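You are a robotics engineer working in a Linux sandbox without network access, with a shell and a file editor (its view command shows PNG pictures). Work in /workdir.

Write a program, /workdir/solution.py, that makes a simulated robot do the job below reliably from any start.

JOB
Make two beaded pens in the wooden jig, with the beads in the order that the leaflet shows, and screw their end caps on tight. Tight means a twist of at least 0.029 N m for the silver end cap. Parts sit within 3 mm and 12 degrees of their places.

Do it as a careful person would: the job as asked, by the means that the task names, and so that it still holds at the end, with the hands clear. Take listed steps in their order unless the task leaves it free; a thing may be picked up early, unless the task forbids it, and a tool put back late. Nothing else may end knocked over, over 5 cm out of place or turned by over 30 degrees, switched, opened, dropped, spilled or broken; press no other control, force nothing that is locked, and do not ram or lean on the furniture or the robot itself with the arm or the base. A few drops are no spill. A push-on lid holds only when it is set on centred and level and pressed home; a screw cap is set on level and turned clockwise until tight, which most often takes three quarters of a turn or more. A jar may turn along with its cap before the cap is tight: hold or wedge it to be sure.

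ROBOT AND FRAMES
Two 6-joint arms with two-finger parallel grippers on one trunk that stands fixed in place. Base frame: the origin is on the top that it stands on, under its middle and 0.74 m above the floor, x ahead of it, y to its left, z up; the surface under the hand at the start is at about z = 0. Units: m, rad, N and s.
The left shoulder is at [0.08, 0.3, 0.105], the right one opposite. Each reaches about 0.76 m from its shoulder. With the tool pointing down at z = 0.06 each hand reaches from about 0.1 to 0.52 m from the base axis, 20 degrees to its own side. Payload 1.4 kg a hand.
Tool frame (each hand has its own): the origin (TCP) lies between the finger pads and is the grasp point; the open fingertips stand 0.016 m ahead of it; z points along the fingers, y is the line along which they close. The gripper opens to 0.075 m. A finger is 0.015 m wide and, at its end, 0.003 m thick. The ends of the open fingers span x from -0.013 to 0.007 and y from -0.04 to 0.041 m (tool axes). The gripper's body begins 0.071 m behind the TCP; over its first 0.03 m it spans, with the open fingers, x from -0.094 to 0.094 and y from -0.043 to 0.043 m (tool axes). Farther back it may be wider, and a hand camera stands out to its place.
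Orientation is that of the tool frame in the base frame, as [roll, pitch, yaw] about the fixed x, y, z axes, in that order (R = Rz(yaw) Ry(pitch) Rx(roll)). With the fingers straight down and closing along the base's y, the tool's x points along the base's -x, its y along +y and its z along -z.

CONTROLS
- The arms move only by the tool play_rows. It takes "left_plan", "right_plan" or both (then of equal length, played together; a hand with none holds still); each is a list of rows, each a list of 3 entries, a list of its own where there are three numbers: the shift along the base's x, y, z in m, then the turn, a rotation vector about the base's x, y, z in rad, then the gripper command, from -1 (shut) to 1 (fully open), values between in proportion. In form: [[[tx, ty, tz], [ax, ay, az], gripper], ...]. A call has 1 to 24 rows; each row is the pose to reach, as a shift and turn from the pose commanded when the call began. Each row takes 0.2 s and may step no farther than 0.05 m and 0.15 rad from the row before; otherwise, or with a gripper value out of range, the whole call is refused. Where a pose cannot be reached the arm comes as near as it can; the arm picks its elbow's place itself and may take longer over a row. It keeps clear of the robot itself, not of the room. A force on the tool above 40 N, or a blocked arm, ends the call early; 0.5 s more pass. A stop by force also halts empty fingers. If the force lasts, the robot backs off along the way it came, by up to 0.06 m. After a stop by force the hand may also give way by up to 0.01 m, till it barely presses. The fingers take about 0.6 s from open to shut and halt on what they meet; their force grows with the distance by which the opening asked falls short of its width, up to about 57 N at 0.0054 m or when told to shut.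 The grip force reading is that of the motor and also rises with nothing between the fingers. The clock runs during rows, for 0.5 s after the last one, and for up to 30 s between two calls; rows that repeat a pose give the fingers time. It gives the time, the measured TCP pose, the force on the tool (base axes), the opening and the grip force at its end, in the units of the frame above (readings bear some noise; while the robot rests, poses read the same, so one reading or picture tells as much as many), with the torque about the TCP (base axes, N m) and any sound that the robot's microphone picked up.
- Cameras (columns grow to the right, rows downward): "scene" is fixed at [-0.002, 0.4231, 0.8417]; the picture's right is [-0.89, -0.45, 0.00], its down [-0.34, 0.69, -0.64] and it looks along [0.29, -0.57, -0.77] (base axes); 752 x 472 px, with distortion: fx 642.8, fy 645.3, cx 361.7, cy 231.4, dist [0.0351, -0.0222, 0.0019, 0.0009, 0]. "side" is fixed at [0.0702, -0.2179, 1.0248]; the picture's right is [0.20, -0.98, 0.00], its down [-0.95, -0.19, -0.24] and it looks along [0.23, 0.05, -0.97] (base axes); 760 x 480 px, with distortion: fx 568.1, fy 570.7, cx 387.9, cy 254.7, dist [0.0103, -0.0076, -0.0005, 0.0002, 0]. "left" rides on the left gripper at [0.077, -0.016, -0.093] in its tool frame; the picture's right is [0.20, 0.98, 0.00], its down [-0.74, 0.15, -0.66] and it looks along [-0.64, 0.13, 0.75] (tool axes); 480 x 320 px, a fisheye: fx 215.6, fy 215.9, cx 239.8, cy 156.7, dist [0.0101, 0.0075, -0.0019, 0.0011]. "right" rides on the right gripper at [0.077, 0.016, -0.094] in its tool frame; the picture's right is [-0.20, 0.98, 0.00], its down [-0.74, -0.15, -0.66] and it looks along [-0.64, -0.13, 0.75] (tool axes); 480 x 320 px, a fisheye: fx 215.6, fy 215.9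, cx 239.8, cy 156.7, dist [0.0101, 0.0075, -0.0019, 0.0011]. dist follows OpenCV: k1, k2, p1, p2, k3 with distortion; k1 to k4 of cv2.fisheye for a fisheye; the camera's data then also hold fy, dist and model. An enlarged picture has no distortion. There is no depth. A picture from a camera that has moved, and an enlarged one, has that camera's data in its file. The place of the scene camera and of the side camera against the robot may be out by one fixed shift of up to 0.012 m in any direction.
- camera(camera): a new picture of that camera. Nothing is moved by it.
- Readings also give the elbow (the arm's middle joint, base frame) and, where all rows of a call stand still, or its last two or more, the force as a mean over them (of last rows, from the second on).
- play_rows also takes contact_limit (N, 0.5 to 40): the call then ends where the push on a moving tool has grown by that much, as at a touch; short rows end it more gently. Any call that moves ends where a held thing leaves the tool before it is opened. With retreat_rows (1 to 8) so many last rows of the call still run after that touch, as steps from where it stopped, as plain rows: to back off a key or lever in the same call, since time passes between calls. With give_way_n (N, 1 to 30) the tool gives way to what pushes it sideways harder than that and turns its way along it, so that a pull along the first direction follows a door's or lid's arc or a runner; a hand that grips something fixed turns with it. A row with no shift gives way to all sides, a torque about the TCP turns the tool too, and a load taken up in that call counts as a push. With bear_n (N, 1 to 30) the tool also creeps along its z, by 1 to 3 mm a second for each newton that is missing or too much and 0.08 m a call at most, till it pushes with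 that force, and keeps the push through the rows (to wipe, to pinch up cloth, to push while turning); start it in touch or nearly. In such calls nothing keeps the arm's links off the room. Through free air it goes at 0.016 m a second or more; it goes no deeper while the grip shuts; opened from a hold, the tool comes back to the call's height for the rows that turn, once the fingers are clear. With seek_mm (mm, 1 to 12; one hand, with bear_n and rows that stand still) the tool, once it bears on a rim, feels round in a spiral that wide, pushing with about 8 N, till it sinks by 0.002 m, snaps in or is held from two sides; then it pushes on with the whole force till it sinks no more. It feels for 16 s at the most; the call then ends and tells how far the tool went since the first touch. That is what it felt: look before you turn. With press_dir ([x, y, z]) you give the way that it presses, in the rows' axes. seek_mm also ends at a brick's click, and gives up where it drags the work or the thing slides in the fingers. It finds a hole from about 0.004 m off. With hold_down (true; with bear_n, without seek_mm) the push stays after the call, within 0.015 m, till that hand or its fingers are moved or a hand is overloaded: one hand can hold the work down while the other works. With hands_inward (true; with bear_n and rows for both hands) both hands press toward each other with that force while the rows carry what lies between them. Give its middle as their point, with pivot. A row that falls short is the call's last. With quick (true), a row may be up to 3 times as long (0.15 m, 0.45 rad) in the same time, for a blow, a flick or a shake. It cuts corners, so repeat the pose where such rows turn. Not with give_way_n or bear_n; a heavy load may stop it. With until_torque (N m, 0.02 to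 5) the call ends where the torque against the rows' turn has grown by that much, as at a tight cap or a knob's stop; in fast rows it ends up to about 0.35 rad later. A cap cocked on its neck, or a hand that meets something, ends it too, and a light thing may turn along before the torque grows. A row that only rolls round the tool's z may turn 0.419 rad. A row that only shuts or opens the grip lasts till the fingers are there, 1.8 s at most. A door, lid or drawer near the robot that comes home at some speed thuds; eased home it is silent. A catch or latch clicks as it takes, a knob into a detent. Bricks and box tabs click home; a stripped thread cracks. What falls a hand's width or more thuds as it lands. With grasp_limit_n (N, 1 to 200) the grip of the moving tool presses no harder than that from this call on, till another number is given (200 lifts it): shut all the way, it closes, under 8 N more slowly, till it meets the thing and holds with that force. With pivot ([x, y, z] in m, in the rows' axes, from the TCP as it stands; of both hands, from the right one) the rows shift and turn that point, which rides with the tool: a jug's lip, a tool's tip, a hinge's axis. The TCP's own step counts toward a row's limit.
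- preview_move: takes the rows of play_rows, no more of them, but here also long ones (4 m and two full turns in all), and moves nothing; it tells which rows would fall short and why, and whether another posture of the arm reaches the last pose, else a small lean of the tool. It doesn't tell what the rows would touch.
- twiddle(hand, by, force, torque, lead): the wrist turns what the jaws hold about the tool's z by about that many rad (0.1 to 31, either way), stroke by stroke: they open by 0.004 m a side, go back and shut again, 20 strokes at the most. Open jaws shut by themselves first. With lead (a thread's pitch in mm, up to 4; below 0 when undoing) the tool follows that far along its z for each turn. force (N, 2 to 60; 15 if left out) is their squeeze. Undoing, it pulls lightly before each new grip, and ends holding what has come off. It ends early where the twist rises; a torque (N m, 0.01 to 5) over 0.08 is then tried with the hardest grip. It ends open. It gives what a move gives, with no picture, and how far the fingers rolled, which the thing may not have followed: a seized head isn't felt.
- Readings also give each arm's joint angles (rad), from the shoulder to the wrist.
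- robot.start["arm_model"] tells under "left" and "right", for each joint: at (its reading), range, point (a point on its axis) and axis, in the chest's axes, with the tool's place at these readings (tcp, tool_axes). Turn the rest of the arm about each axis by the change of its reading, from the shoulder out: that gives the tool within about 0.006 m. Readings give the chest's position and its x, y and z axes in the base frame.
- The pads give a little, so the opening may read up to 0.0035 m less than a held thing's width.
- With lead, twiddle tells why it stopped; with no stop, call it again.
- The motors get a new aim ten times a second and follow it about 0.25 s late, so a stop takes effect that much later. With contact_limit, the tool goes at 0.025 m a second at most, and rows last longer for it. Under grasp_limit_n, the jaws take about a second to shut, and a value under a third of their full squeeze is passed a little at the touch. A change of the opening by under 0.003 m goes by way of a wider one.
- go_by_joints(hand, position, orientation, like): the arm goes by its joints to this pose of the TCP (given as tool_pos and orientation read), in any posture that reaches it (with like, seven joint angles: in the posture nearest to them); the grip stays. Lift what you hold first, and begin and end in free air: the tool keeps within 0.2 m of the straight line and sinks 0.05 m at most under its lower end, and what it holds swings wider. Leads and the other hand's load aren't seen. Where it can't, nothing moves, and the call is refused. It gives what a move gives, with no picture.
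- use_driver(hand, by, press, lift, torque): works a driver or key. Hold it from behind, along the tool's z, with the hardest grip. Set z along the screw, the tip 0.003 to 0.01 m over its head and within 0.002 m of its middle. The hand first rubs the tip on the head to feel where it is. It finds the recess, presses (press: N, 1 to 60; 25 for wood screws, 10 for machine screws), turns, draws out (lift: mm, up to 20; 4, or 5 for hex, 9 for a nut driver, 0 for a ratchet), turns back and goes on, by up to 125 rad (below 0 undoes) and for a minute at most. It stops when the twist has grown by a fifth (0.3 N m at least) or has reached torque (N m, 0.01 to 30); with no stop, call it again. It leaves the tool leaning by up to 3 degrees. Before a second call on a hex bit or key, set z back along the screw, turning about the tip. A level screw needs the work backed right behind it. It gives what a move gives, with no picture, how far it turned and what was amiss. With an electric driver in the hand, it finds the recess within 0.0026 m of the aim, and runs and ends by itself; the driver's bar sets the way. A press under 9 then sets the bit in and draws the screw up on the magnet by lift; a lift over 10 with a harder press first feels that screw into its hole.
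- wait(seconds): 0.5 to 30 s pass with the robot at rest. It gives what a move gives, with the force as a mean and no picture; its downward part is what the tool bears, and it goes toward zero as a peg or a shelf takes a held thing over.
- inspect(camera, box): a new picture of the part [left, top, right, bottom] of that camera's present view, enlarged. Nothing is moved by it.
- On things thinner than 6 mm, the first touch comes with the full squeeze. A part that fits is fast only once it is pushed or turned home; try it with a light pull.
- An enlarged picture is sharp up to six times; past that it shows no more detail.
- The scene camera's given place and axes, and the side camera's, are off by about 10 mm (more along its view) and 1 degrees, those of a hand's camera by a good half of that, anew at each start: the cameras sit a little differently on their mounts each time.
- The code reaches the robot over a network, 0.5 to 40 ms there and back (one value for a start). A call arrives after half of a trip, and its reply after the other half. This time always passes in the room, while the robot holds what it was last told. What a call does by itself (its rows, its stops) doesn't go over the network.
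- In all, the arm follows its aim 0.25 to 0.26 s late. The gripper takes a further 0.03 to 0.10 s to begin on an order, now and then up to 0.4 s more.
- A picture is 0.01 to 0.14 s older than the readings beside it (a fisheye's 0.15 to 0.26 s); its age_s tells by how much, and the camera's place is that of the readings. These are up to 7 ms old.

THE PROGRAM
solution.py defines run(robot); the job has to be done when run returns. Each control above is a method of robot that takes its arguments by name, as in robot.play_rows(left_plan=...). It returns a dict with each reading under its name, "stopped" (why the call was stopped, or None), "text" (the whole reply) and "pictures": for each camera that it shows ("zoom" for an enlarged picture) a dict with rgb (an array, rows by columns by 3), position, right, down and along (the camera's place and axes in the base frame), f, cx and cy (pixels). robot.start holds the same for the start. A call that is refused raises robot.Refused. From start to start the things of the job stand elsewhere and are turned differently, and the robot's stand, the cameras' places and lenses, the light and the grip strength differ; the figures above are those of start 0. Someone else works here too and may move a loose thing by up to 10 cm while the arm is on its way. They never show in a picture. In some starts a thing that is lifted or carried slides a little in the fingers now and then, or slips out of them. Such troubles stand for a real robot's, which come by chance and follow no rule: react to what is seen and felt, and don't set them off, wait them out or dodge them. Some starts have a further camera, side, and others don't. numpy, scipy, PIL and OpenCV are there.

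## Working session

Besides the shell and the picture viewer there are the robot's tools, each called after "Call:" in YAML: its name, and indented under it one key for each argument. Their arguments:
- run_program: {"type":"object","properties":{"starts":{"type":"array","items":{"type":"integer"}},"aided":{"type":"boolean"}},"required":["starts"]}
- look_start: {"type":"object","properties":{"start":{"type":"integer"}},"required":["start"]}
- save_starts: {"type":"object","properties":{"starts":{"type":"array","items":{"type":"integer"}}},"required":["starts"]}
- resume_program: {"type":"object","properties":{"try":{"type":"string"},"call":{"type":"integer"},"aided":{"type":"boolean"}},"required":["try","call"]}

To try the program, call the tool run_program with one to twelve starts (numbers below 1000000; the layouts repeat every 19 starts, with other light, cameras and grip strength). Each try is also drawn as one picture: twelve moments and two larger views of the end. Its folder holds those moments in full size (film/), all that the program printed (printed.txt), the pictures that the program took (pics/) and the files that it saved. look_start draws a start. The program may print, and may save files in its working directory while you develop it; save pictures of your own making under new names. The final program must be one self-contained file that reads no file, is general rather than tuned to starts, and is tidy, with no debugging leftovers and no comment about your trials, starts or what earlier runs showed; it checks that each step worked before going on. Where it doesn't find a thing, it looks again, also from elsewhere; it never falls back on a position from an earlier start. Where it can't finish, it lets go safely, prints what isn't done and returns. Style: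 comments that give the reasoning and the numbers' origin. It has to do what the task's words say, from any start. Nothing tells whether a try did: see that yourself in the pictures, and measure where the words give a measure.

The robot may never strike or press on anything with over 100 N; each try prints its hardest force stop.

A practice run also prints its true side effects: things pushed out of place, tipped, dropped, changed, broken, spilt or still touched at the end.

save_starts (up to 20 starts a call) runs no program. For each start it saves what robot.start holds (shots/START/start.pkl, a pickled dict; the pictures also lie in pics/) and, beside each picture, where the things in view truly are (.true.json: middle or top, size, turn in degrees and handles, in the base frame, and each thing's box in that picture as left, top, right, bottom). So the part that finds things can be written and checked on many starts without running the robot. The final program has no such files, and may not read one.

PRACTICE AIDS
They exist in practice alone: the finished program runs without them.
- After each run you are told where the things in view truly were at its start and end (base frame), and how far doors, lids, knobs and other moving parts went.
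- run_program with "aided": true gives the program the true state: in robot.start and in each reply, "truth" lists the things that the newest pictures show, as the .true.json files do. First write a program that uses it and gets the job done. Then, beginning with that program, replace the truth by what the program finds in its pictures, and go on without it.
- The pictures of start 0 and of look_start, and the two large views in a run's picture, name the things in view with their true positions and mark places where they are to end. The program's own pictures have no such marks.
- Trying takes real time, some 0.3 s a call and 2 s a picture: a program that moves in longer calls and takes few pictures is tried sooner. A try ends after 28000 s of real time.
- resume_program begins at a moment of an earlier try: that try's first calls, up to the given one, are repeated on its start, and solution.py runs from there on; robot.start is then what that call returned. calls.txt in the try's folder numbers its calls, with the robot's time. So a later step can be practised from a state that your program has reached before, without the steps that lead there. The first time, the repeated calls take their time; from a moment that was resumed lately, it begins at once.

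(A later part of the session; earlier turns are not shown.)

```bash
cd /workdir && cat src/i_job.py
```

```text
# ---------------------------------------------------------------- the job

AROUND = np.radians(np.arange(-180, 180, 10))
TILTS = np.array([-0.6, -0.45, -0.3, -0.1, 0.1, 0.25, 0.35, 0.45, 0.55, 0.66])      # beyond these the hand meets the table
DETOUR = 7          # the cost of setting a part down to take it anew
PINCH = 15          # N
HELD_AT = 66 * MM   # a blank is held so far from its point: the fingers then clear the rack and the jig
PITCH = 0.5 * MM    # of the cap's thread
STROKE_STEP = np.radians(5)
PATIENCE = 30       # steps without progress before the job is given up
Pick = namedtuple("Pick", "cost arm posture attitude direct")


class Job:
    def __init__(self, robot):
        self.rig = Rig(robot)
        self.scene = Scene(self.rig)
        self.space = self.scene.space

    # ---- choosing postures

    def rate(self, arm, stages, attitudes, width, spare=()):
        """The postures at some stages (places of the TCP) for each attitude, and the cost of them all.

        The attitudes may differ from stage to stage.
        """
        attitudes = np.broadcast_to(attitudes, np.shape(stages) + (3,))
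        postures, cost = np.zeros(attitudes.shape[:2] + (6,)), np.zeros(attitudes.shape[1])
        for q, places, R in zip(postures, stages, attitudes):
            live = np.flatnonzero(np.isfinite(cost))
            if len(live):
                q[live], reached = arm.postures(places[live], R[live])
                cost[live[~reached]], live = np.inf, live[reached]
            if len(live):
                gap, crowding = self.space.room(arm, q[live], width, spare, beside=TUCKED)
                cost[live] += crowding + 30 * (gap < -1.5 * MM) + np.maximum(1 - arm.leeway(q[live]) / 0.2, 0) ** 2
        return postures.swapaxes(0, 1), cost + arm.dread(postures[0])

    def stations(self, arm, point, target, heights, attitudes, width, spare=()):
        """Postures that bring a point of the tool down to these heights above the target, and their costs."""
        stages = target + np.outer(heights, UP)[:, None] - attitudes @ point
        q, cost = self.rate(arm, stages, attitudes, width, spare)
        # With the elbow nearly straight, a small step of the tool is a big one of the joints, and it strays.
        return q, cost + contortion(q) + 15 * np.maximum(0.9 - q[:, :, 2].min(1), 0)

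    def blank_stations(self, arm, point, axes, hole):
        """The stations for a blank that is held so: leaning above the hole and at its rim, then upright and home."""
        corners = turn(np.outer(self.scene.yaw + np.arange(6) * np.pi / 3, UP))
        attitudes = np.array([corners @ turn(EY * lean) @ axes.T for lean in (LEAN, LEAN, 0)])
        heights = 40 * MM, 0, SEAT + SHOULDER - JIG_SIZE[2]
        return self.stations(arm, point + axes[:, 2] * SHOULDER, hole, heights, attitudes, 0.02)

    def outlooks(self, arm, target, tilts, distances, spare):
        """Postures from which a camera looks at the target: their costs, lines of sight, and points on those."""
        options = np.array(list(itertools.product(AROUND, tilts, distances)))
        attitudes = np.array([attitude(yaw, tilt) for yaw, tilt, _ in options])
        eyes = target - attitudes @ arm.lens_axes[:, 2] * options[:, 2:]
        posts, cost = self.rate(arm, [eyes - attitudes @ arm.lens], attitudes, OPEN)
        posts = np.r_[posts[cost < 30, 0], [arm.q]]
        cost = np.r_[cost[cost < 30] + 0.4, arm.dread(arm.q)]
        eyes, axes = arm.camera(posts)
        sight = unit(target - eyes)
        lines = target - sight[:, None] * np.arange(0.03, 0.19, 0.008)[:, None]
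        cost += 8 * norm(target - eyes) + 30 * ((sight * axes[:, :, 2]).sum(1) < 0.97)
        cost += 3 * np.maximum(1 - self.space.gaps(lines, spare).min(1) / 0.012, 0)
        return posts, cost, sight, lines

    def look_round(self, target, tilts, spare, count, radius=0.028):
        """Enlarged pictures of the target from several sides, by whichever hand gets there best."""
        outlooks = {arm: self.outlooks(arm, target, tilts, (0.18, 0.24), spare) for arm in self.rig.arms}
        for _ in range(count):
            arm = min(outlooks, key=lambda arm: outlooks[arm][1].min())
            posts, cost, sight, _ = outlooks[arm]
            if cost.min() > 30:
                return
            post, side = posts[cost.argmin()], bearing(sight[cost.argmin()])
            for _, cost, sight, _ in outlooks.values():
                cost += 3 * np.cos(bearing(sight) - side) ** 4
            arm.set_jaws(OPEN)
            self.space.travel(arm, post)
            yield arm.zoom(target, radius)

    def take_posts(self, holder, target, stations, costs):
        """Bring the load to the best station, and the other hand to where its camera sees it from another side."""
        watcher = self.rig.other(holder)
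        posts, cost, sight, lines = self.outlooks(watcher, target, (0.2, 0.45, 0.7), (0.19, 0.23, 0.28),
                                                  self.scene.pens_at(target))
        cost += 3 * np.maximum(-sight[:, 2] - 0.5, 0)
        # Straight behind the target, the other pen would muddle the outlines.
        cost += 2 * (np.abs(wrap(bearing(sight) - bearing(np.mean(self.scene.holes, 0) - target))) < 0.25)
        options = []
        for index in np.argsort(costs)[:min(8, (costs < 30).sum())]:
            station = stations[index]
            gap, crowding = np.swapaxes([self.space.room(watcher, posts, OPEN, beside=q) for q in station], 0, 1)
            centres, radii = balls(holder, station[1], holder.width)
            hidden = gaps_between(lines, centres[0], radii).min(1)
            # From ahead and aside the fingers hide least, and the two views still cross well.
            apart = np.abs(wrap(bearing(sight) - bearing(target - holder.camera(station[1])[0])))
            total = costs[index] + cost + crowding.max(0) + 30 * (gap.min(0) < 4 * MM) + ((apart - 2.05) / 0.5) ** 2 \
                + 3 * np.maximum(1 - hidden / 0.004, 0)
            options.append((total.min(), station, posts[total.argmin()]))
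        total, station, post = cheapest(options, 30, Trouble("no posture serves both hands at the jig"))
        log("posts", holder.side, total, np.sort(costs)[0], station[:, 2] / 1000)
        self.space.travel(holder, *station)
        if np.any(post != watcher.q):
            watcher.set_jaws(OPEN)
            self.space.travel(watcher, post, others_yield=False)
        return [holder, watcher]

    def come_down(self, arm, centre, R, pad):
        """Bring a point between the open fingers to the middle of a thing that lies on the table."""
        arm.line(centre + 0.012 * UP, R, pad)
        arm.nudge(pad, centre + 0.012 * UP, 1.2 * MM, 3 * MM, tries=3)
        # Aiming a little low lets the fingertips rest on the table, which sets their height better than the joints can.
        arm.line(centre - 2.5 * MM * UP, R, pad, pace=6 * MM)
        log("down", arm.pose()[0] + arm.pose()[1] @ pad - centre)

    def let_go(self, grip, width):
        grip.arm.open(width)
        grip.arm.grip = None

    # ---- blanks

    def fetch_blank(self):
        """Draw a blank out of the rack, or out of the jig where it does not sit right."""
        scene, options = self.scene, []
        if any(pen.lies for pen in scene.blanks):
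            return self.lift_blank(scene.blanks[-1])
        # The tool leans far enough for the rod to pass the gripper's body.
        for arm, tilt in itertools.product(self.rig.arms, (0.82, 0.95)):
            R = attitude(0, tilt)
            onward = self.blank_stations(arm, 4 * MM * UP - R[2] * HELD_AT, R.T, scene.holes[scene.next_hole(arm)])[1]
            for pen in scene.blanks:
                # The pads have to meet two flats; if they are a little off, the blank turns to suit them.
                poses = np.array(list(itertools.product(np.arange(6) * np.pi / 3, (-0.17, 0, 0.17))))
                attitudes = np.array([attitude(bearing(pen.axes[:, 0]) + yaw, tilt) for yaw in poses.sum(1)])
                places = pen.along(HELD_AT) - attitudes[:, :, 2] * 4 * MM
                stages = [places - attitudes[:, :, 2] * 0.055, places, places + 0.055 * UP]
                q, cost = self.rate(arm, stages, attitudes, 0.036, [pen])
                cost += 3 * np.abs(poses[:, 1]) + tilt + onward.min()
                options.append((cost.min(), arm, pen, q[cost.argmin()], attitudes[cost.argmin()]))
        cost, arm, pen, q, R = cheapest(options, 40, Lost("no blank is within reach"))
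        arm.set_jaws(0.036)
        self.space.travel(arm, *q)
        foot = RACK_SIZE[2] - SEAT
        middle = (foot + BARREL_TOP) / 2
        view = arm.zoom(pen.along(middle), 0.045)
        found, share = range_by_size(
            view, lambda at: barrel_outline(view, at - UP * middle, pen.axes, foot, BARREL_TOP, (True, True)),
            pen.along(middle), 0.015, 0.1, swing=0.06, dark=True)
        log("blank", arm.side, cost, share, found - pen.along(middle))
        if share < 0.5:
            raise Lost("the blank is not where it was seen")
        pen.point = found - UP * middle
        place = pen.along(HELD_AT) - R[:, 2] * 4 * MM
        arm.line(place, R)
        arm.nudge(np.zeros(3), place, 1.0 * MM, 2 * MM, tries=3)
        self.take_blank(arm, pen, -0.055 * R[:, 2])

    def take_blank(self, arm, pen, way_back, fit=True):
        """Shut the fingers on a blank, which is 11 mm across its flats and 12.5 across its corners, and lift it."""
        arm.shut(40)
        log("width", arm.width)
        if not 8.5 * MM < arm.width < 13 * MM:
            arm.open(0.036)
            arm.shift(way_back)
            raise Lost("the fingers missed the blank")
        p, R = arm.pose()
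        point, axis = (R @ (v @ R * [1, 0, 1]) for v in (pen.point - p, pen.axes[:, 2]))
        corner = R[:, 1] if pen.lies and arm.width > 10.8 * MM else np.cross(R[:, 1], axis)
        arm.grip = Grip(arm, None, p + point, frame_about(axis, corner), 4 * fit)
        self.scene.blanks.remove(pen)
        self.scene.update()
        arm.shift(0.06 * UP, pace=8 * MM)

    def examine_blank(self, pen):
        """Tell from three sides how a fallen blank lies, and at which end of its barrel the rod is."""
        views = list(self.look_round(pen.centre, (-0.5, -0.3), [pen], 3, 0.1))
        barrel = Track(lambda view, at: barrel_outline(view, at - pen.axes[:, 2] * BARREL_MIDDLE, pen.axes, SHOULDER,
                                                       BARREL_TOP, (True, True)), rise=1.0, grow=0.15, swing=0.25, dark=True)
        for reach in (0.025, 6 * MM):
            barrel.find(views, pen.centre, reach)
            log("lying", *[fit.share for fit in barrel.fits])
            views = [view for view, fit in zip(views, barrel.fits) if fit.share > 0.45]
            if len(views) < 2:
                self.scene.rejected.append(pen)
                raise Lost("the blank is not where it was seen")
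            middle = barrel.find(views, pen.centre, reach)
            pen.lay(middle, barrel.axis(views, middle, pen.axes[:, 2]))
        rod = Track(lambda view, tip: rod_outline(view, tip, unit(tip - pen.centre), 0.06), rise=1.0, swing=0.05)
        shares = []
        for axis in (pen.axes[:, 2], -pen.axes[:, 2]):
            rod.strays = dict(barrel.strays)
            rod.find(views, pen.centre + axis * (PEN_LENGTH - BARREL_MIDDLE), 3 * MM)
            shares.append((sum(fit.share for fit in rod.fits), axis))
        log("lies", pen.centre, pen.axes[:, 2], shares[0][0], shares[1][0])
        pen.lay(pen.centre, max(shares, key=lambda share: share[0])[1])
        # The cameras misjudge its height by up to 8 mm, but one end or the other rests on something.
        ends = pen.along(SHOULDER), pen.along(BARREL_TOP)
        pen.point[2] += max([self.scene.floor(end) + FLAT - end[2] for end in ends] + [-5 * MM])

    def lift_blank(self, pen):
        """Pick up a fallen blank, if possible as from the rack: with the tool leaning toward its point by 0.8 to 1.15."""
        self.examine_blank(pen)
        scene, axis, place, picks = self.scene, pen.axes[:, 2], pen.along(HELD_AT), []
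        poses = itertools.product((0, np.pi), np.arange(-0.66, 0.7, 0.06))
        attitudes = np.array([attitude(bearing(axis) + yaw, tilt) for yaw, tilt in poses])
        places = place - np.einsum("nij,nj->ni", attitudes, pad_point(attitudes, FLAT))
        for arm in self.rig.arms:
            postures, costs = self.rate(arm, [places + 0.055 * UP, places + 4 * MM * UP], attitudes, 0.028, [pen])
            for cost, q, R in zip(costs, postures, attitudes):
                axes, onward = frame_about(axis @ R, EY), np.inf
                lean = np.arctan2(-axes[0, 2], -axes[2, 2])
                if 0.8 < lean < 1.15 and cost < 60:
                    point, hole = pad_point(R, FLAT) - axes[:, 2] * HELD_AT, scene.holes[scene.next_hole(arm)]
                    onward = self.blank_stations(arm, point, axes, hole)[1].min() + 15 * max(lean - 0.95, 0)
                picks.append(Pick(cost + min(onward, 2 * DETOUR), arm, q, R, onward < 2 * DETOUR))
        cost, arm, q, R, direct = cheapest(allowed(picks), 60, Lost("the fallen blank is out of reach"))
        log("lift", arm.side, cost, np.arcsin(-R[2, 0]), direct)
        arm.set_jaws(0.028)
        self.space.travel(arm, *q)
        self.come_down(arm, place, R, pad_point(R, FLAT))
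        self.take_blank(arm, pen, 0.05 * UP, direct)

    def seat_blank(self, grip):
        scene, arm = self.scene, grip.arm
        index = scene.next_hole(arm)
        grip.tries -= 1
        arms = self.take_posts(arm, scene.holes[index], *self.blank_stations(arm, grip.point, grip.axes, scene.holes[index]))
        station, seating = arm.q, Seating(arms, grip, scene.holes[index], scene.yaw)
        try:
            seating.work_in()
        except Lost:
            pass        # it may have dropped into the hole
        except Trouble:
            arm.barred.append(station)
            arm.shift((seating.hole[2] + 0.04 - seating.shoulder()[2]) * UP, pace=4 * MM)
            raise
        pen = Pen(seating.hole - (JIG_SIZE[2] - SEAT) * UP, bearing(seating.axes[:, 0]))
        top = Track(lambda view, at: barrel_outline(view, at - UP * BARREL_TOP, pen.axes, 0.045, BARREL_TOP, (False, True)),
                    grow=0.04, swing=0.06, dark=True)
        R = arm.pose()[1]
        place = pen.point - R @ grip.point
        for _ in range(3):
            self.let_go(grip, 0.036)
            arm.shift(-0.06 * R[:, 2])
            found = top.find([a.zoom(pen.along(0.065), 0.036) for a in arms], pen.along(BARREL_TOP), 0.018)
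            proud = found[2] - pen.along(BARREL_TOP)[2]
            log("seated", top.share, found - pen.along(BARREL_TOP))
            if max(fit.share for fit in top.fits) < 0.5:
                raise Lost("the blank did not stay in the jig")
            if top.share < 0.5 or proud < 3 * MM:
                break
            arm.line(place + proud * UP, R)
< truncated lines 257-330 >
... distance better than the table does, whose height the arm knows only roughly.
                toward = view.on_plane(view.project(seen), part.centre[2]) - seen
                options.append((share, seen + unit(toward) * min(norm(toward) / 4, 1.5 * MM)))
                if share > 0.56:
                    break
        return max(options, key=lambda option: option[0], default=(0, None))[1]

    def fetch_part(self, pen, kind):
        part = next((part for part in self.scene.parts if part.kind is kind), None)
        if part is None:
            self.scene.rejected.clear()
            if self.sits_on(pen, kind):
                return pen.parts.append(kind)
            raise Lost(f"no {kind.name} is to be seen")
        pick = self.plan_pick(part, pen)
        if pick is None:
            self.scene.rejected.append(part)
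            raise Lost(f"the {kind.name} is out of reach")
        cost, arm, q, R, direct = pick
        log("pick", part.centre, part.axis, arm.side, cost, bearing(R[:, 1]) - np.pi / 2, np.arcsin(-R[2, 0]), direct)
        arm.set_jaws(opening(kind))
        self.space.travel(arm, *q)
        centre = self.look_at(arm, part, R)
        if centre is None:
            part.failed += [R] * part.examined
            return self.examine(part)
        self.come_down(arm, centre, R, pad_point(R, part.rest(), kind.radius))
        arm.shut(PINCH)
        log("width", arm.width)
        if not holds(arm, kind, 3.5 * MM):
            part.failed.append(R)
            part.examined = False
            arm.open(opening(kind))
            arm.shift(0.04 * UP)
            raise Trouble(f"the fingers missed the {kind.name}")
        p, R = arm.pose()
        centre = p + R @ (R.T @ (centre - p) * [1, 0, 1])
        axis = unit(R @ (R.T @ part.axis * [1, 0, 1])) if part.axis is not UP else UP
        axis = -axis if kind is not CAP and axis @ R[:, 2] > 0 else axis
        arm.grip = Grip(arm, kind, centre - axis * kind.height / 2, frame_about(axis),
                        2 * (direct and holds(arm, kind, 1.8 * MM)))
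        self.scene.parts.remove(part)
        self.scene.update()
        arm.shift(0.05 * UP)

    def free_spots(self, arm, point, height, attitudes, room):
        """Free places on the table, and the postures that set a point of the tool down there in these attitudes.

        Returns their costs, postures, attitudes, places, and the directions from the nearest arm's base.
        They lie well within reach, even if a thing is then moved by a hand's width.
        """
        ways = np.array([heading(yaw) * reach for reach in (0.27, 0.31, 0.35, 0.39) for yaw in np.linspace(-1.0, 0.3, 8)])
        ways = np.r_[ways, ways * [1, -1, 1]]
        spots = np.repeat([other.chain.base for other in self.rig.arms], len(ways) // 2, 0) + ways
        free = np.flatnonzero(self.space.gaps(spots + room * UP) > room - 1 * MM)
        which, how = np.repeat(free, len(attitudes)), np.tile(np.arange(len(attitudes)), len(free))
        places = spots[which] + height * UP - attitudes[how] @ point
        q, cost = self.rate(arm, [places + 0.05 * UP, places + 3 * MM * UP], attitudes[how],
                            arm.grip.kind and opening(arm.grip.kind))
        return cost + contortion(q) + norm(spots[which] - arm.pose()[0]), q, attitudes[how], spots[which], unit(ways[which])

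    def put_down(self, grip):
        """Set a part down in a free place where a hand gets at it well, and as nearly upright as the table allows."""
        arm, kind = grip.arm, grip.kind
        axis = grip.axes[:, 2]
        bank = np.arctan(axis[1] / (axis[2] - 1e-9))
        upright, middle = upright_tilt(kind, turn(EX * bank) @ axis), grip.point + axis * kind.height / 2
        tips = np.concatenate([on_finger(FINGER_TIP, side, grip.width) for side in (-1, 1)])
        options = []
        for tilt in {np.clip(upright, low, TILTS[-1]) for low in (-0.6, -0.3)}:
            attitudes, lean = np.array([attitude(yaw, tilt, bank) for yaw in AROUND[::2]]), abs(upright - tilt)
            lowest = max(Part(kind, middle, axis=attitudes[0] @ axis).rest(), ((middle - tips) @ attitudes[0, 2]).max())
            cost, q, R, spots, outward = self.free_spots(arm, middle, lowest, attitudes, 0.06)
            # If it falls back on its side, the end that belongs on top is to face an arm.
            cost += 8 * lean + 2 * (lean > 0.4) * (unit(level(R @ axis)) * outward).sum(1)
            options += zip(cost, q, R, spots + lowest * UP, [lean] * len(cost))
        cost, q, R, spot, lean = cheapest(options, 45, Trouble(f"there is no place to put the {kind.name} down"))
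        log("put", spot, cost, upright, lean)
        self.space.travel(arm, *q)
        arm.line(spot - 1 * MM * UP, R, middle, pace=8 * MM)
        p, R = arm.pose()
        part = Part(kind, level(p + R @ middle), axis=UP if lean < 0.7 else unit(level(R @ axis)))
        part.centre[2] = part.rest()
        self.let_go(grip, opening(kind))
        arm.shift(0.05 * UP)
        self.scene.parts.insert(0, part)
        self.scene.update()

    def lay_down(self, grip):
        """Lay a blank on the table, as nearly flat as the hand can turn it, with its rod pointing away from an arm."""
        arm, axis = grip.arm, grip.axes[:, 2]
        tilt = np.clip(np.arctan(-axis[2] / axis[0]), TILTS[0], TILTS[-1])
        attitudes, middle = np.array([attitude(yaw, tilt) for yaw in AROUND[::2]]), grip.point + axis * BARREL_MIDDLE
        lowest = np.r_[grip.balls()[:, :3] - attitudes[0, 2] * BARREL, FINGER_TIP]
        height = ((middle - lowest) @ attitudes[0, 2]).max()
        cost, q, R, spots, outward = self.free_spots(arm, middle, height, attitudes, 0.09)
        cost += 6 * (1 - (R @ axis * outward).sum(1))
        cost, q, R, spot = cheapest(zip(cost, q, R, spots), 55, Trouble("there is no place to lay the blank down"))
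        log("lay", spot, cost, R @ axis)
        self.space.travel(arm, *q)
        arm.line(spot + height * UP, R, middle, pace=8 * MM)
        self.let_go(grip, 0.03)
        arm.shift(0.05 * UP)
        self.scene.blanks.append(Pen(UP, 0).lay(spot + FLAT * UP, unit(level(R @ axis))))
        self.scene.update()

    def thread(self, grip, pen):
        arm, kind, tip = grip.arm, grip.kind, pen.along(PEN_LENGTH)
        grip.tries -= 1
        attitudes = turn(np.outer(AROUND, UP)) @ grip.axes.T
        arms = self.take_posts(arm, tip, *self.stations(arm, grip.point, tip, (25 * MM, 3 * MM), attitudes, grip.width + 0.01, [pen]))
        threading = Threading(arms, grip, pen)
        try:
            threading.work_on()
            pen.seen_with(threading.tip)
        except Lost:
            pass        # it may have dropped onto the rod
        except Trouble:
            arms[1].barred.append(arms[1].q)
            if not threading.is_on:
                arm.shift(0.025 * UP, pace=5 * MM)
                raise
        self.let_go(grip, opening(kind))
        arm.shift(0.03 * UP - 0.02 * arm.pose()[1][:, 2])
        if not self.sits_on(pen, kind, arms[1]):
            raise Lost(f"the {kind.name} did not stay on the rod")
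        pen.parts.append(kind)
        self.scene.update()

    def sits_on(self, pen, kind, *watchers):
        """Whether a part is in its place on a pen, as a watcher or else a hand from another side sees it."""
        centre = pen.along(pen.seat(kind) - 5 * MM)
        views = itertools.chain((arm.zoom(centre, 0.028) for arm in watchers), self.look_round(centre, (0.45, 0.7), [pen], 3))
        return any(shows_on(view, pen, kind) for view in views)

    # ---- screwing

    def strokes(self, pen, centre):
        """The runs of headings through which a hand can turn the cap, clockwise; the longer, the cheaper."""
        options, yaws = [], np.arange(np.pi, -np.pi, -STROKE_STEP)
        for arm, tilt in itertools.product(self.rig.arms, (0.35, 0.45, 0.55, 0.65, 0.75)):
            attitudes = np.array([attitude(yaw, tilt) for yaw in yaws])
            pad = pad_point(attitudes[0], CAP.height / 2 - 1 * MM)
            q, cost = self.rate(arm, [centre + rise * UP - attitudes @ pad for rise in (0.025, 0)], attitudes, 0.03, [pen])
            runs, count = ndimage.label((cost - arm.dread(q[:, 0]) < 1.2) & (arm.leeway(q).min(1) > 0.07))
            for run in range(1, count + 1):
                index = np.flatnonzero(runs == run)
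                index = index[max(0, (len(index) - 23) // 2):][:23]
                options.append((5 * tilt - len(index) + arm.dread(q[index[0], 0]), arm, q[index[0]], attitudes[index], pad))
        return options

    def screw(self, pen):
        """Turn the cap, stroke by stroke, till it has sunk by its thread's length and the fingers slip on it.

        The thread is four turns of 0.5 mm. Pinched with 16 N the cap slips at 0.07 N m: over twice the twist
        that is asked for, and too little to wrench the pen round in the jig.
        """
        centre = pen.along(pen.seat(CAP))
        _, arm, q, attitudes, pad = cheapest(self.strokes(pen, centre), -3, Trouble("no hand can turn the cap"))
        log("strokes", arm.side, len(attitudes), np.arcsin(-attitudes[0][2, 0]))
        self.space.travel(self.rig.other(arm), TUCKED)
        arm.set_jaws(0.03)
        self.space.travel(arm, *q)
        arm.line(centre + 0.012 * UP, attitudes[0], pad)

        def sweep(order):
            arm.follow(arm.postures(centre - order @ pad, order, arm.q)[0][::-2][::-1])

        turns, misses, gaps, before = 0, 0, [], pen.sunk
        while not pen.tight and turns < 8 and misses < 3:
            view = arm.zoom(centre - 6 * MM * UP, 0.02)
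            cap, share = range_by_size(view, lambda at: part_outline(view, CAP, at), centre, 6 * MM, 0.04)
            if share > 0.35:
                gaps.append((turns, gap_under(view, cap)))
                # One picture tells the cap's direction well, but its distance only roughly.
                centre = view.eye + unit(cap - view.eye) * (0.8 * norm(centre - view.eye) + 0.2 * norm(cap - view.eye))
            log("cap", turns, share, gaps[-1][1] * 1000 if gaps else 0, cap - centre, pen.sunk * 1000)
            if not turns:
                arm.line(centre, attitudes[0], pad)
            arm.nudge(pad, centre, 1.5 * MM, 1 * MM, tries=3)
            arm.shut(16)
            if holds(arm, CAP, 1.8 * MM):
                sweep(attitudes)
            log("stroke", arm.width)
            if holds(arm, CAP, 1.8 * MM):
                turns, misses = turns + (len(attitudes) - 1) * STROKE_STEP / (2 * np.pi), 0
            else:
                misses += 1
            arm.open(0.03)
            # It counts as tight if it had already sunk most of the way a turn and a half ago.
            earlier = [gap for then, gap in gaps if 0.9 < turns - then < 2.2]
            if len(gaps) > 3 and earlier:
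                pen.sunk = before + np.median([gap + PITCH * then for then, gap in gaps[:3]]) - np.median(earlier)
            pen.tight = turns > 5 and pen.sunk > 1.3 * MM
            if not pen.tight and norm(turn_of(arm.pose()[1] @ attitudes[0].T)) > 0.2:
                sweep(attitudes[::-1])
        arm.shift(0.025 * UP)
        if not pen.tight:
            arm.barred.append(q[0])
            pen.tries += 1
            if not self.sits_on(pen, CAP):
                pen.parts.remove(CAP)
                pen.sunk = pen.tries = 0
                raise Lost("the cap has come off")
            raise Trouble("the cap is not seen to sink")

    # ---- the order of the steps

    def next_step(self):
        scene = self.scene
        grip = next((arm.grip for arm in self.rig.arms if arm.grip), None)
        if not scene.holes:
            return scene.first_survey, ()
        if scene.stale:
            return scene.survey_again, ()
        if None in scene.pens:
            return (self.seat_blank if grip.tries else self.lay_down, (grip,)) if grip else (self.fetch_blank, ())
        for pen in scene.pens:
            if CAP in pen.parts and not pen.tight and pen.tries < 3:
                return self.screw, (pen,)
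        pen = min(scene.pens, key=lambda pen: len(pen.parts))
        if grip:
            return (self.thread, (grip, pen)) if grip.tries else (self.put_down, (grip,))
        if CAP not in pen.parts:
            return self.fetch_part, (pen, (BEADS + (CAP,))[len(pen.parts)])

    def undone(self):
        pens = [pen for pen in self.scene.pens if pen]
        return ["a blank is not in the jig"] * (2 - len(pens)) \
            + [f"a pen lacks its {kind.name}" for pen in pens for kind in (BEADS + (CAP,))[len(pen.parts):]] \
            + ["an end cap is not tight" for pen in pens if CAP in pen.parts and not pen.tight]

    def attempt(self, step, *arguments):
        try:
            step(*arguments)
        except (Trouble, self.rig.robot.Refused, ValueError, IndexError, cv2.error) as trouble:
            # The last three come of pictures that show nothing to fit.
            log("TROUBLE", trouble, "" if isinstance(trouble, Trouble) else traceback.format_exc()[-700:])
            print(f"Trouble: {trouble}")
            self.scene.stale |= isinstance(trouble, Lost)

    def do(self):
        tried = Counter()
        while (step := self.next_step()) and tried[state := tuple(self.undone())] < PATIENCE:
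            tried[state] += 1
            self.attempt(step[0], *step[1])
        for arm in self.rig.arms:
            if arm.grip:
                self.attempt(self.put_down if arm.grip.kind else self.lay_down, arm.grip)
            self.attempt(self.space.travel, arm, TUCKED)
        print("Not done: " + "; ".join(self.undone()) if self.undone() else "Both pens are made.")
        log("LEFT", *self.undone())


def cheapest(options, limit, trouble):
    """Of some tuples that begin with a cost, the cheapest."""
    best = min(options, key=lambda option: option[0], default=[np.inf])
    if best[0] > limit:
        raise trouble
    return best


def allowed(picks):
    """A list of the cheapest pick that the robot lets its arm make, if there is one."""
    picks = sorted((pick for pick in picks if pick.cost < 60), key=lambda pick: pick.cost)[:60]
    return list(itertools.islice((pick for pick in picks if all(map(pick.arm.may_stand, pick.posture[::-1]))), 1))


def contortion(postures):
    """A small cost for a wrist that is bent sideways or rolled, where the calibration holds less well."""
    return 0.15 * (postures[:, 0, 5] ** 2 + (postures[:, 0, 4] - np.pi / 2) ** 2)


def opening(kind):
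    return 2 * kind.radius + 14 * MM


def holds(arm, kind, within):
    """Whether the fingers' opening is that of a part; the pads give by about 0.7 mm."""
    return abs(arm.width - 2 * kind.radius + 0.7 * MM) < within


def upright_tilt(kind, axis):
    """The tool's tilt at which a part with this axis in the tool stands. A bead may stand on either end."""
    tilt = np.arctan2(-axis[..., 0], -axis[..., 2])
    return tilt if kind is CAP else wrap(2 * tilt) / 2


def run(robot):
    Job(robot).do()
```

```bash
cd /workdir && sed -n 255,335p src/i_job.py
```

```text
                break
            arm.line(place + proud * UP, R)
            arm.shut(40)
            arm.line(place - 2 * MM * UP, R, pace=3 * MM)
        if top.share > 0.5:
            pen.axes = frame_about(found - pen.point, pen.axes[:, 0])
        scene.pens[index] = pen
        scene.update()

    # ---- beads and caps

    def plan_pick(self, part, pen):
        """The best hand and attitude for a part, and whether it can go to the pen as it is held then."""
        yaws = AROUND if abs(part.axis[2]) > 0.99 else bearing(part.axis) + np.add.outer([0, np.pi], [-0.15, 0, 0.15]).ravel()
        picks = allowed(self.picks(part, pen, TILTS, yaws, [0.0]))
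        if not picks or picks[0].cost > 20:
            # Leaning sideways too, a hand gets some centimetres farther out and nearer in.
            picks += allowed(self.picks(part, None, (-0.6, -0.3, 0.1, 0.6, 0.66, 0.72), yaws, np.arange(-4, 5) * 0.17))
        return min(picks, key=lambda pick: pick.cost, default=None)

    def picks(self, part, pen, tilts, yaws, banks):
        kind, options = part.kind, []
        poses = np.array([(yaw, tilt, bank) for tilt in tilts for yaw in yaws for bank in banks])
        attitudes = np.array([attitude(*pose) for pose in poses])
        offsets = np.einsum("nij,nj->ni", attitudes, pad_point(attitudes, part.rest(), kind.radius))
        places = part.centre - offsets
        for arm in self.rig.arms:
            q, cost = self.rate(arm, [places + 0.055 * UP, places + 3 * MM * UP], attitudes, opening(kind), [part])
            cost += contortion(q) + 6 * np.abs(attitudes[:, 2, 1])
            cost += 4 * np.maximum(arm.chain.low[2] + 0.3 - q[:, 0, 2], 0)
            cost += sum(6 * (norm(turn_of(attitudes @ R.T)) < 0.3) for R in part.failed)
            onward = np.full(len(poses), DETOUR, float)
            if part.axis is not UP:
                lean = np.abs(upright_tilt(kind, part.axis @ attitudes))
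                cost += 8 * np.maximum(lean - TILTS[-1], 0) + 20 * (part.axis @ attitudes)[:, 1] ** 2
            elif pen:
                # A tilt serves at the pen if three headings do; under 0.15 the gripper's body would hide the rod.
                above = self.rate(arm, [pen.along(PEN_LENGTH + 0.02) - offsets], attitudes, 2 * kind.radius)[1]
                above = np.repeat(np.sort(above.reshape(len(tilts), -1))[:, 2], len(yaws)) + 2 * np.abs(poses[:, 1] - 0.5)
                onward = np.where(poses[:, 1] > 0.15, np.minimum(above, DETOUR), DETOUR)
            options += map(Pick, cost + onward, [arm] * len(q), q, attitudes, onward < DETOUR)
        return options

    def examine(self, part):
        """Tell how a part lies, from steep views of three sides."""
        kind, sightings = part.kind, []
        for view in self.look_round(part.centre, (-0.35, -0.1, 0.15), [part], 3):
            seen, share = spot_part(view, kind, part.centre, UP, 14 * MM)
            if share > 0.2 and has_colour(view, kind, seen):
                sightings.append((view, seen))
            elif not sightings:
                break
        part.axis, part.examined = likely_axis(sightings, kind), True
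        found = [(view, *spot_part(view, kind, seen, part.axis, 3 * MM)) for view, seen in sightings]
        log("examined", part.axis, *[share for _, _, share in found])
        if max([share for _, _, share in found], default=0) < 0.5:
            self.scene.rejected.append(part)
            raise Lost(f"the {kind.name} is not where it was seen")
        height = self.scene.floor(part.centre) + part.rest()
        part.centre = np.median([view.on_plane(view.project(seen), height) for view, seen, _ in found], 0)

    def look_at(self, arm, part, R):
        """Where a part is for the hand just above it; None if it is not seen to lie as was thought."""
        kind, pad = part.kind, pad_point(R, part.rest(), part.kind.radius)
        options = []
        for height in (0.028, 0.07):        # from low down, something may stand in the way
            arm.line(part.centre + height * UP, R, pad)
            view = arm.zoom(part.centre, 0.028)
            seen, _ = spot_part(view, kind, part.centre, part.axis, 15 * MM)
            seen, share = range_by_size(view, lambda at: part_outline(view, kind, at, part.axis), seen, 3 * MM, 0.08)
            bore = bore_shows(view, kind, seen, part.axis)
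            log("seen", share, bore, has_colour(view, kind, seen), seen - part.centre)
            # Of a cap on its side, no more than half matches the outline of one that stands.
            likely = share > 0.4 if part.examined else share > 0.56 and (kind is CAP or bore > 0)
            if likely and has_colour(view, kind, seen):
                # The size tells the distance better than the table does, whose height the arm knows only roughly.
                toward = view.on_plane(view.project(seen), part.centre[2]) - seen
                options.append((share, seen + unit(toward) * min(norm(toward) / 4, 1.5 * MM)))
                if share > 0.56:
                    break
        return max(options, key=lambda option: option[0], default=(0, None))[1]
```

```bash
cd /workdir && cat src/e_scene.py src/g_things.py
```

```text
# ---------------------------------------------------------------- the map of the table

CELL = 2 * MM
TABLE = np.dstack(np.meshgrid(np.arange(-0.04, 0.78, CELL), np.arange(-0.62, 0.62, CELL), indexing="ij"))
MIDDLE = TABLE[90:350, 150:530]         # where a jig and a rack can stand within reach of the hands
JIG_SIZE, JIG_PITCH = np.array([150, 50, 43]) * MM, 80 * MM
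JIG_LUGS = np.array([194, 24, 6]) * MM   # by which it is screwed down
RACK_SIZE, RACK_PITCH = np.array([130, 60, 40]) * MM, 72 * MM
LEAFLET_SIZE = np.array([420, 193, 265]) * MM
LAYERS = ("bare", "board", "dark", "brown", "white", PURPLE, YELLOW, PINK)


def layers(view):
    """What each pixel of a wide picture may show, in the order of LAYERS."""
    tint = view.tint()
    red, blue, light = np.moveaxis(tint, -1, 0)
    table = bare(tint)
    return np.dstack([table, table & (red < -0.18), np.clip(-light - 0.5, 0, 1), (red - blue > -0.1) & (light > -1.3),
                      (like(tint, GREY, 0.08) > 0.5) & (light > -0.5)]
                     + [np.clip(share_of(tint, kind.colour), 0, 1) for kind in LAYERS[5:]]).astype(np.float32)


def at_height(xy, height):
    return np.concatenate([xy, np.broadcast_to(np.asarray(height)[..., None], xy.shape[:-1] + (1,))], -1)


def overhead(views, xy, heights, screens=()):
    """Wide pictures laid over one another on level planes. What lies in a plane comes out sharp.

    Screens are the points of big things: pixels that show them tell nothing of what lies behind.
    """
    sums = np.zeros((len(heights),) + xy.shape[:2] + (len(LAYERS) + 1,), np.float32)
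    for view in views:
        clear = view.arm.clear.copy()
        for points in screens:
            points = points[unit(points - view.eye) @ view.axes[:, 2] > 0]
            if len(points):
                cv2.fillConvexPoly(clear, hull(view.project(points)).astype(int), 0)
        image = np.dstack([layers(view), np.ones_like(clear)]) * clear[..., None]
        for total, height in zip(sums, heights):
            points = at_height(xy, height)
            pixels = view.project(points)
            total += view.sample(image, pixels) * (view.holds(pixels) / norm(points - view.eye) ** 3)[..., None]
    return [dict(zip(LAYERS, np.moveaxis(total[..., :-1] / (total[..., -1:] + 1e-6), -1, 0)), seen=total[..., -1] > 1)
            for total in sums]


def around(layer, inner, outer):
    """The mean of a layer between two radii about each cell."""
    reach = int(outer / CELL)
    radius = np.hypot(*np.mgrid[-reach:reach + 1, -reach:reach + 1]) * CELL
    kernel = ((radius >= inner) & (radius <= outer)).astype(np.float32)
    return cv2.filter2D(layer.astype(np.float32), -1, kernel / kernel.sum())


def near(xy, clouds, distance):
    """The cells that lie within a distance of the clouds' footprints."""
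    return np.isfinite(cKDTree(np.concatenate(clouds)[:, :2]).query(xy, distance_upper_bound=distance)[0])


def peaks(score, xy, least):
    """Scores and places of the highest points of a map, the best first."""
    tops = (score == ndimage.maximum_filter(score, 11)) & (score > least)
    order = np.argsort(-score[tops])
    return list(zip(score[tops][order], xy[tops][order]))


def best_pair(spots, pitch):
    pairs = [(min(a[0], b[0]), sorted([a[1], b[1]], key=lambda p: p[1]))
             for a, b in itertools.combinations(spots[:12], 2) if abs(norm(a[1] - b[1]) - pitch) < 7 * MM]
    return max(pairs, key=lambda pair: pair[0])[1] if pairs else []


def find_holes(views):
    """The jig's holes: two dark spots in brown wood."""
    top, = overhead(views, MIDDLE, [JIG_SIZE[2]])
    score = around(top["dark"], 0, 4.5 * MM) - around(top["dark"], 9 * MM, 16 * MM)
    return best_pair(peaks(score * around(top["brown"], 9 * MM, 16 * MM) ** 2, MIDDLE, 0.2), JIG_PITCH)


def find_barrels(views, holes):
    """Upright black barrels: dark at all heights, with a white rack or one of these holes under them."""
    top, *above = overhead(views, MIDDLE, [RACK_SIZE[2], 0.05, 0.068, 0.085])
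    dark = np.min([layer["dark"] for layer in above], 0)
    score = around(dark, 0, 4.5 * MM) - around(dark, 12 * MM, 20 * MM)
    stands = (around(top["white"], 12 * MM, 24 * MM) > 0.3) | near(MIDDLE, [holes], 8 * MM)
    return peaks(score * stands, MIDDLE, 0.3)


def likelihood(jig):
    """The job's things are laid out about the jig; farther off lie those of other jobs."""
    return np.clip(2.2 - 3.4 * norm(TABLE - jig[:2]), 0.3, 1)


def find_bars(low, high, jig):
    """Middles and headings of what may be lying barrels, the likeliest first: dark bars with nothing dark round them."""
    cells, yaws, scores = np.dstack(np.mgrid[-30:31, -30:31]) * CELL, np.arange(36) * np.pi / 36, []
    for yaw in yaws:
        beyond = (np.abs(cells @ turn(UP * yaw)[:2, :2]) - [(BARREL_TOP - SHOULDER) / 2, BARREL]).max(-1)
        inside, rim = beyond < -2 * MM, (beyond > 4 * MM) & (beyond < 12 * MM)
        kernel = inside / inside.sum() - 2 * rim / rim.sum()
        scores.append(np.maximum(*[cv2.filter2D(maps["dark"], -1, kernel) for maps in (low, high)]))
    places = np.dstack([TABLE, yaws[np.argmax(scores, 0)]])
    return [place for _, place in peaks(np.max(scores, 0) * likelihood(jig), places, 0.2)]


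def find_parts(low, high, jig, blocks):
    """Likely places of each kind, the likeliest first, from the maps for parts on the table and on boards."""
    on_board = around(low["board"], 16 * MM, 24 * MM) > 0.45
    likely = likelihood(jig) * np.where(near(TABLE, blocks, 12 * MM), 0.6, 1)     # the edges of blocks look dull
    found = {}
    for kind in BEADS + (CAP,):
        scores = []
        for maps in (low, high):
            odd = (1 - maps["bare"]) * maps["seen"]
            dull = odd * np.clip(1 - 2 * np.max([maps[k] for k in LAYERS[5:]], 0), 0, 1)
            layer = maps[kind] if kind.colour else np.minimum(dull, 2.5 * maps["dark"]) if kind is DAISY else dull
            rim = kind.radius + 2 * MM, kind.radius + 7 * MM
            score = around(layer, 0, 0.75 * kind.radius) - 2 * around(layer, *rim)
            if not kind.colour:
                # Much that is grey or black is a piece of something bigger.
                bulk = ndimage.grey_opening(odd, 4)
                score -= 0.25 * cv2.dilate(bulk, (np.abs(np.hypot(*np.mgrid[-9:10, -9:10]) - 8.5) < 1).astype(np.uint8))
            scores.append(score * (around(maps["bare"], *rim) > 0.4))
        found[kind] = [spot for _, spot in peaks(np.where(on_board, scores[1], scores[0]) * likely, TABLE, 0.12)]
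    return found


def block(foot, yaw, size, step=4 * MM, ridge=False):
    """Points over the faces of a box that stands on the table, or of a tent with a ridge along its length."""
    x, y, z = np.meshgrid(*[np.linspace(-1, 1, int(length / step) + 2) for length in size])
    shell = np.max([np.abs(x), np.abs(y), z], 0) == 1
    x, y, z = x[shell], y[shell], (z[shell] + 1) / 2
    return level(foot) + (np.c_[x / 2, y / 2 * (1 - ridge * z), z] * size) @ turn(UP * yaw).T


def find_leaflet(views, jig):
    """The leaflet's points. Its foot is a straight edge of known length behind the jig, with table before it."""
    xy = TABLE[::2, ::2]
    table = overhead(views, xy, [0.0])[0]["bare"]
    middle = int(LEAFLET_SIZE[0] / 4 / CELL) + 10
    kernel = np.zeros((2 * middle + 1,) * 2, np.float32)
    kernel[middle - 4:middle, 10:-10], kernel[middle:middle + 4, 10:-10] = 1, -1
    kernel[middle:middle + 15, 5:10] = kernel[middle:middle + 15, -10:-5] = 1
    kernel[middle:middle + 15, 10:15] = kernel[middle:middle + 15, -15:-10] = -1
    behind = (np.abs(xy[..., 0] - jig[0] - 0.17) < 0.13) & (np.abs(xy[..., 1] - jig[1]) < 0.35)
    tried = []
    for degrees in range(-30, 31):
        turned = cv2.warpAffine(kernel, cv2.getRotationMatrix2D((middle, middle), degrees, 1), kernel.shape)
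        score = cv2.filter2D(table, -1, turned, borderType=cv2.BORDER_CONSTANT) * behind
        tried.append((score.max(), np.radians(degrees), *xy.reshape(-1, 2)[score.argmax()]))
    _, yaw, x, y = max(tried)
    return block([x, y, 0] + heading(yaw) * LEAFLET_SIZE[1] / 2, yaw + np.pi / 2, LEAFLET_SIZE, 8 * MM, ridge=True)


def find_clutter(views, low, known, screens):
    """Points on all else that stands on the table. A column ends where the table is seen through it."""
    xy, heights = TABLE[::2, ::2], np.r_[0.008:0.05:0.008, 0.06:0.13:0.015]
    points = [at_height(xy[ndimage.binary_opening(low["board"][::2, ::2] > 0.5)], BOARD_TOP)]
    solid = ndimage.binary_opening(low["seen"] & (low["bare"] < 0.25), np.ones((3, 3)))[::2, ::2] & ~near(xy, known, 15 * MM)
    depth = ndimage.distance_transform_edt(solid) * 2 * CELL
    for height, maps in zip(heights, overhead(views, xy, heights, screens)):
        # With no table behind it to tell its height, a thing is taken to be twice as high as it is wide.
        layer = solid & (maps["bare"] < 0.25) & (ndimage.maximum_filter(depth, 9) > height / 4)
        points.append(at_height(xy[solid & ~ndimage.binary_erosion(layer)], height))
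        solid = layer
    walls = ndimage.binary_opening(solid, np.ones((15, 15)), border_value=1) & (xy[..., 0] > 0.45)
    points += [at_height(xy[walls & ~ndimage.binary_erosion(walls)], height) for height in np.r_[0.13:0.3:0.015]]
    return np.concatenate(points + [at_height(xy[solid], heights[-1])])


# ---------------------------------------------------------------- the things of the job

class Pen:
    """A blank, by its point and its axes (x toward a corner of the barrel), and the parts on its rod."""

    kind = None

    def __init__(self, point, yaw):
        self.point, self.axes = point, turn(UP * yaw)
        self.parts = []
        self.sunk, self.tries, self.tight = 0.0, 0, False       # how the screwing of its cap has gone

    @property
    def lies(self):
        return self.axes[2, 2] < 0.95

    @property
    def centre(self):
        return self.along(BARREL_MIDDLE)

    def lay(self, middle, axis):
        """Have it lie on one of its flats, with the middle of its barrel at a place."""
        self.point, self.axes = middle - axis * BARREL_MIDDLE, frame_about(axis, np.cross(axis, UP))
        return self

    def along(self, length):
        return self.point + self.axes[:, 2] * length

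    def filled(self):
        """How far from the point the free length of the rod begins."""
        return BARREL_TOP + sum(kind.height for kind in self.parts)

    def seat(self, kind):
        """How far from the point the middle of a part belongs."""
        return kind.height / 2 + (CAP_SEAT if kind is CAP else BARREL_TOP + sum(k.height for k in BEADS[:BEADS.index(kind)]))

    def outline(self, view, kind, tip):
        """The outline of a part on the pen, or with None of the barrel's top, were the rod's tip at this place."""
        point = tip - self.axes[:, 2] * PEN_LENGTH
        if kind is None:
            return barrel_outline(view, point, self.axes, BARREL_TOP - 0.02, BARREL_TOP, (False, True))
        return part_outline(view, kind, point + self.axes[:, 2] * self.seat(kind), self.axes[:, 2], mouth=False)

    def seen_with(self, tip):
        """A pen leans by up to 2 degrees about its point."""
        self.axes = frame_about(tip - self.point, self.axes[:, 0])
        self.point[2] = np.clip(tip[2] - PEN_LENGTH, SEAT - 3 * MM, SEAT + 3 * MM)

    def points(self):
        rings = [ring(BARREL if z < BARREL_TOP else DAISY.radius if z < self.filled() + 2 * MM else 3 * MM, z, 8)
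                 for z in np.arange(0, max(PEN_LENGTH, self.filled()) + 2 * MM, 4 * MM)]
        return self.point + np.concatenate(rings) @ self.axes.T


class Rack:
    def __init__(self, middle, yaw):
        self.yaw, self.cloud = yaw, block(middle, yaw, RACK_SIZE)

    def points(self):
        return self.cloud


class Grip:
    """A thing in a hand: its lowest point and its axes, both in the tool's axes."""

    def __init__(self, arm, kind, point, axes, tries):
        p, R = arm.pose()
        self.arm, self.kind, self.point, self.axes = arm, kind, R.T @ (point - p), R.T @ axes
        self.width = arm.width
        self.tries = tries      # how often it may yet be taken to its place as it is held

    def place(self):
        p, R = self.arm.pose()
        return p + R @ self.point, R @ self.axes

    def seen_at(self, point):
        p, R = self.arm.pose()
        self.point = R.T @ (point - p)

    def balls(self):
        rows = [(self.kind.height / 2, self.kind.radius)] if self.kind else \
            [(z, BARREL if z < BARREL_TOP else 4 * MM) for z in np.arange(6 * MM, PEN_LENGTH, 12 * MM)]
        return np.array([[*(self.point + self.axes[:, 2] * z), radius] for z, radius in rows])

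    def covers(self, view):
        """What the fingers hide of it: from the side the near one does, their own camera looks between them."""
        p, R = self.arm.pose()
        side = (view.eye - p) @ R[:, 1]
        return finger_covers(view, p, R, self.arm.width, [np.sign(side)] * int(abs(side) > self.arm.width / 2))


def barrel_outline(view, point, axes, low, high, ends=(False, False)):
    return shaft_outline(view, *(point + ring(BARREL, z, 6) @ axes.T for z in (low, high)), ends)


def rod_outline(view, top, axis, length):
    axes = frame_about(axis)
    return shaft_outline(view, *(top + ring(ROD, z, 24) @ axes.T for z in (-length, -ROD)))


def pad_point(attitudes, height, radius=0.0):
    """The point between the pads that lies at this height when the fingertips, shut on a radius, touch the table."""
    x, y, z = np.moveaxis(-attitudes[..., 2, :], -1, 0)
    overhang = np.maximum(6 * MM * x, -5.5 * MM * x) + np.abs(y) * (radius + 2.5 * MM)
    depth = (height - overhang) / z
    # Less than 3 mm of the tips would hardly hold, so there the point moves toward their lower corner.
    aside = np.clip(np.maximum(3 * MM - depth, 0) * z * x / (x * x + 0.01), -4 * MM, 4 * MM)
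    return np.stack([MM + aside, 0 * x, 15.5 * MM - depth - aside * x / z], -1)


def hole_outline(view, centre, yaw):
    return trace(hull(view.project(centre + ring(HOLE, 0, 6) @ turn(UP * yaw).T)), step=2.0)


def pixels_for(view, point, length):
    return view.focal[0] * length / norm(point - view.eye)


def range_by_size(view, outline_at, guess, reach, grow, **options):
    """Place a thing from one picture: its direction by its outline's shift, its distance by the outline's size."""
    for reach, grow in ((pixels_for(view, guess, reach), grow), (5, 0.04)):
        fit = view.edges.fit(outline_at(guess), view.project(guess), reach, grow, **options)
        guess = view.eye + view.ray(fit.pixel) * norm(guess - view.eye) / fit.scale
    return guess, fit.share


def spot_part(view, kind, centre, axis, reach):
    """The place of a part along its line of sight, as far off as was thought, and the share of its outline."""
    fit = view.edges.fit(part_outline(view, kind, centre, axis, mouth=False), view.project(centre),
                         pixels_for(view, centre, reach), 0.05)
    return view.eye + view.ray(fit.pixel) * norm(centre - view.eye), fit.share


def gap_under(view, cap):
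    """How high a cap is above the pink bead; off by up to 1 mm, but alike in pictures from one place."""
    below = cap - UP * (CAP.height + PINK.height) / 2
    outline = outside(part_outline(view, PINK, below, mouth=False), [hull(view.project(cap + CAP.body))])
    ray = view.ray(view.edges.fit(outline, view.project(below), pixels_for(view, below, 4 * MM), 0.03).pixel)
    return below[2] - (view.eye + ray * norm(level(below - view.eye)) / norm(level(ray)))[2]


def shows_on(view, pen, kind):
    """Whether a part is seen in its place on a pen, on top of what belongs under it."""
    tip, under = pen.along(PEN_LENGTH), UNDER[kind]
    outline = np.r_[pen.outline(view, kind, tip), pen.outline(view, under, tip)]
    centre = pen.along(pen.seat(kind))
    pixel = view.edges.fit(outline, view.project(centre), pixels_for(view, centre, 8 * MM), 0.03).pixel
    seen, share = spot_part(view, kind, view.eye + view.ray(pixel) * norm(centre - view.eye), UP, 1.5 * MM)
    log("on", share, seen - centre, has_colour(view, kind, seen))
    return share > 0.45 and has_colour(view, kind, seen)


def bore_shows(view, kind, centre, axis):
    """Above zero if a bead's bore shows where this axis puts it, below if not; zero if no end faces the camera.

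    The mouth of a bore is at least 40 % darker than the face round it.
    """
    facing = unit(view.eye - centre) @ axis
    if kind is CAP or abs(facing) < 0.3:
        return 0.0
    axes, top = frame_about(axis * np.sign(facing)), kind.height / 2
    mouth, face = (view.sample(view.logs[..., 2], view.project(centre + points @ axes.T))
                   for points in (ring(1.0 * MM, top - 0.6 * MM, 16), ring(3.9 * MM, top, 24)))
    return np.clip(np.percentile(face, 20) - mouth.mean() - 0.25, -0.25, 0.5)


def likely_axis(sightings, kind):
    """The axis of a part, from which of its ways of lying best explains the (view, centre) pairs."""
    leans = (75, 90, 107, 180) if kind is CAP else (45, 60, 75, 90)
    axes = [UP] + [turn(heading(yaw) * np.radians(lean)) @ UP
                   for lean in leans for yaw in np.arange(1 if lean == 180 else 24) * np.pi / 12]
    scores = np.zeros(len(axes))
    for (view, centre), (i, axis) in itertools.product(sightings, enumerate(axes)):
        seen, share = spot_part(view, kind, centre, axis, 3 * MM)
        scores[i] += share + 0.5 * bore_shows(view, kind, seen, axis)
    log("axis", scores[0] / (scores[1:].max() + 1e-9), axes[scores[1:].argmax() + 1])
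    scores[0] *= 1.04       # of so many wrong outlines one fits well by chance
    return axes[scores.argmax()]


def has_colour(view, kind, centre):
    """Whether a part shows the colour of its kind."""
    spots = np.concatenate([ring(r * kind.radius, 0, 24) for r in (0.3, 0.55, 0.7, 0.8)]) @ view.axes.T
    tint = view.sample(view.tint(), view.project(centre + spots))
    if kind.colour:
        return np.median(share_of(tint, kind.colour)) > 0.55
    gaudy = max(np.median(share_of(tint, other.colour)) for other in BEADS if other.colour)
    return gaudy < 0.55 and (np.mean(tint[:, 2] < -0.9) > 0.25) == (kind is DAISY)


class Track:
    """A point of a thing, followed through the pictures of both hands.

    The two cameras disagree by some millimetres, but alike for two things that are close together,
    so the gap between two tracked points is true to a fraction of a millimetre.
    """

    def __init__(self, outline, rise=0.2, **options):
        self.outline, self.options, self.rise = outline, options, rise
        self.strays, self.fits = {}, []

    def find(self, views, guess, reach):
        """Across each view the outline tells the place far better than along the upright, which counts by `rise`."""
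        rows, rays, self.fits = [], [], []
        for view in views:
            expected = guess + self.strays.get(view.arm, 0)
            self.fits.append(view.edges.fit(self.outline(view, expected), view.project(expected),
                                            pixels_for(view, guess, reach), **self.options))
            rays.append(view.ray(self.fits[-1].pixel))
            across = unit(np.cross(rays[-1], UP))
            rows += [(normal, normal @ view.eye) for normal in (across, self.rise * np.cross(across, rays[-1]))]
        point = np.linalg.lstsq(*map(np.array, zip(*rows)), rcond=None)[0]
        for view, ray in zip(views, rays):
            self.strays[view.arm] = view.eye + ray * (ray @ (point - view.eye)) - point
        return point

    @property
    def share(self):
        return min(fit.share for fit in self.fits)

    def axis(self, views, point, axis):
        """The thing's long axis, from how its outline had to be turned in each view."""
        normals = []
        for view, fit in zip(views, self.fits):
            run = np.diff(view.project([point, point + 0.02 * axis]), axis=0)[0] @ [1, 1j] * np.exp(1j * fit.turn)
            normals.append(np.cross(view.ray(fit.pixel), view.ray(fit.pixel + [run.real, run.imag])))
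        found = np.linalg.svd(unit(normals))[2][-1]
        return found * np.sign(found @ axis)
```

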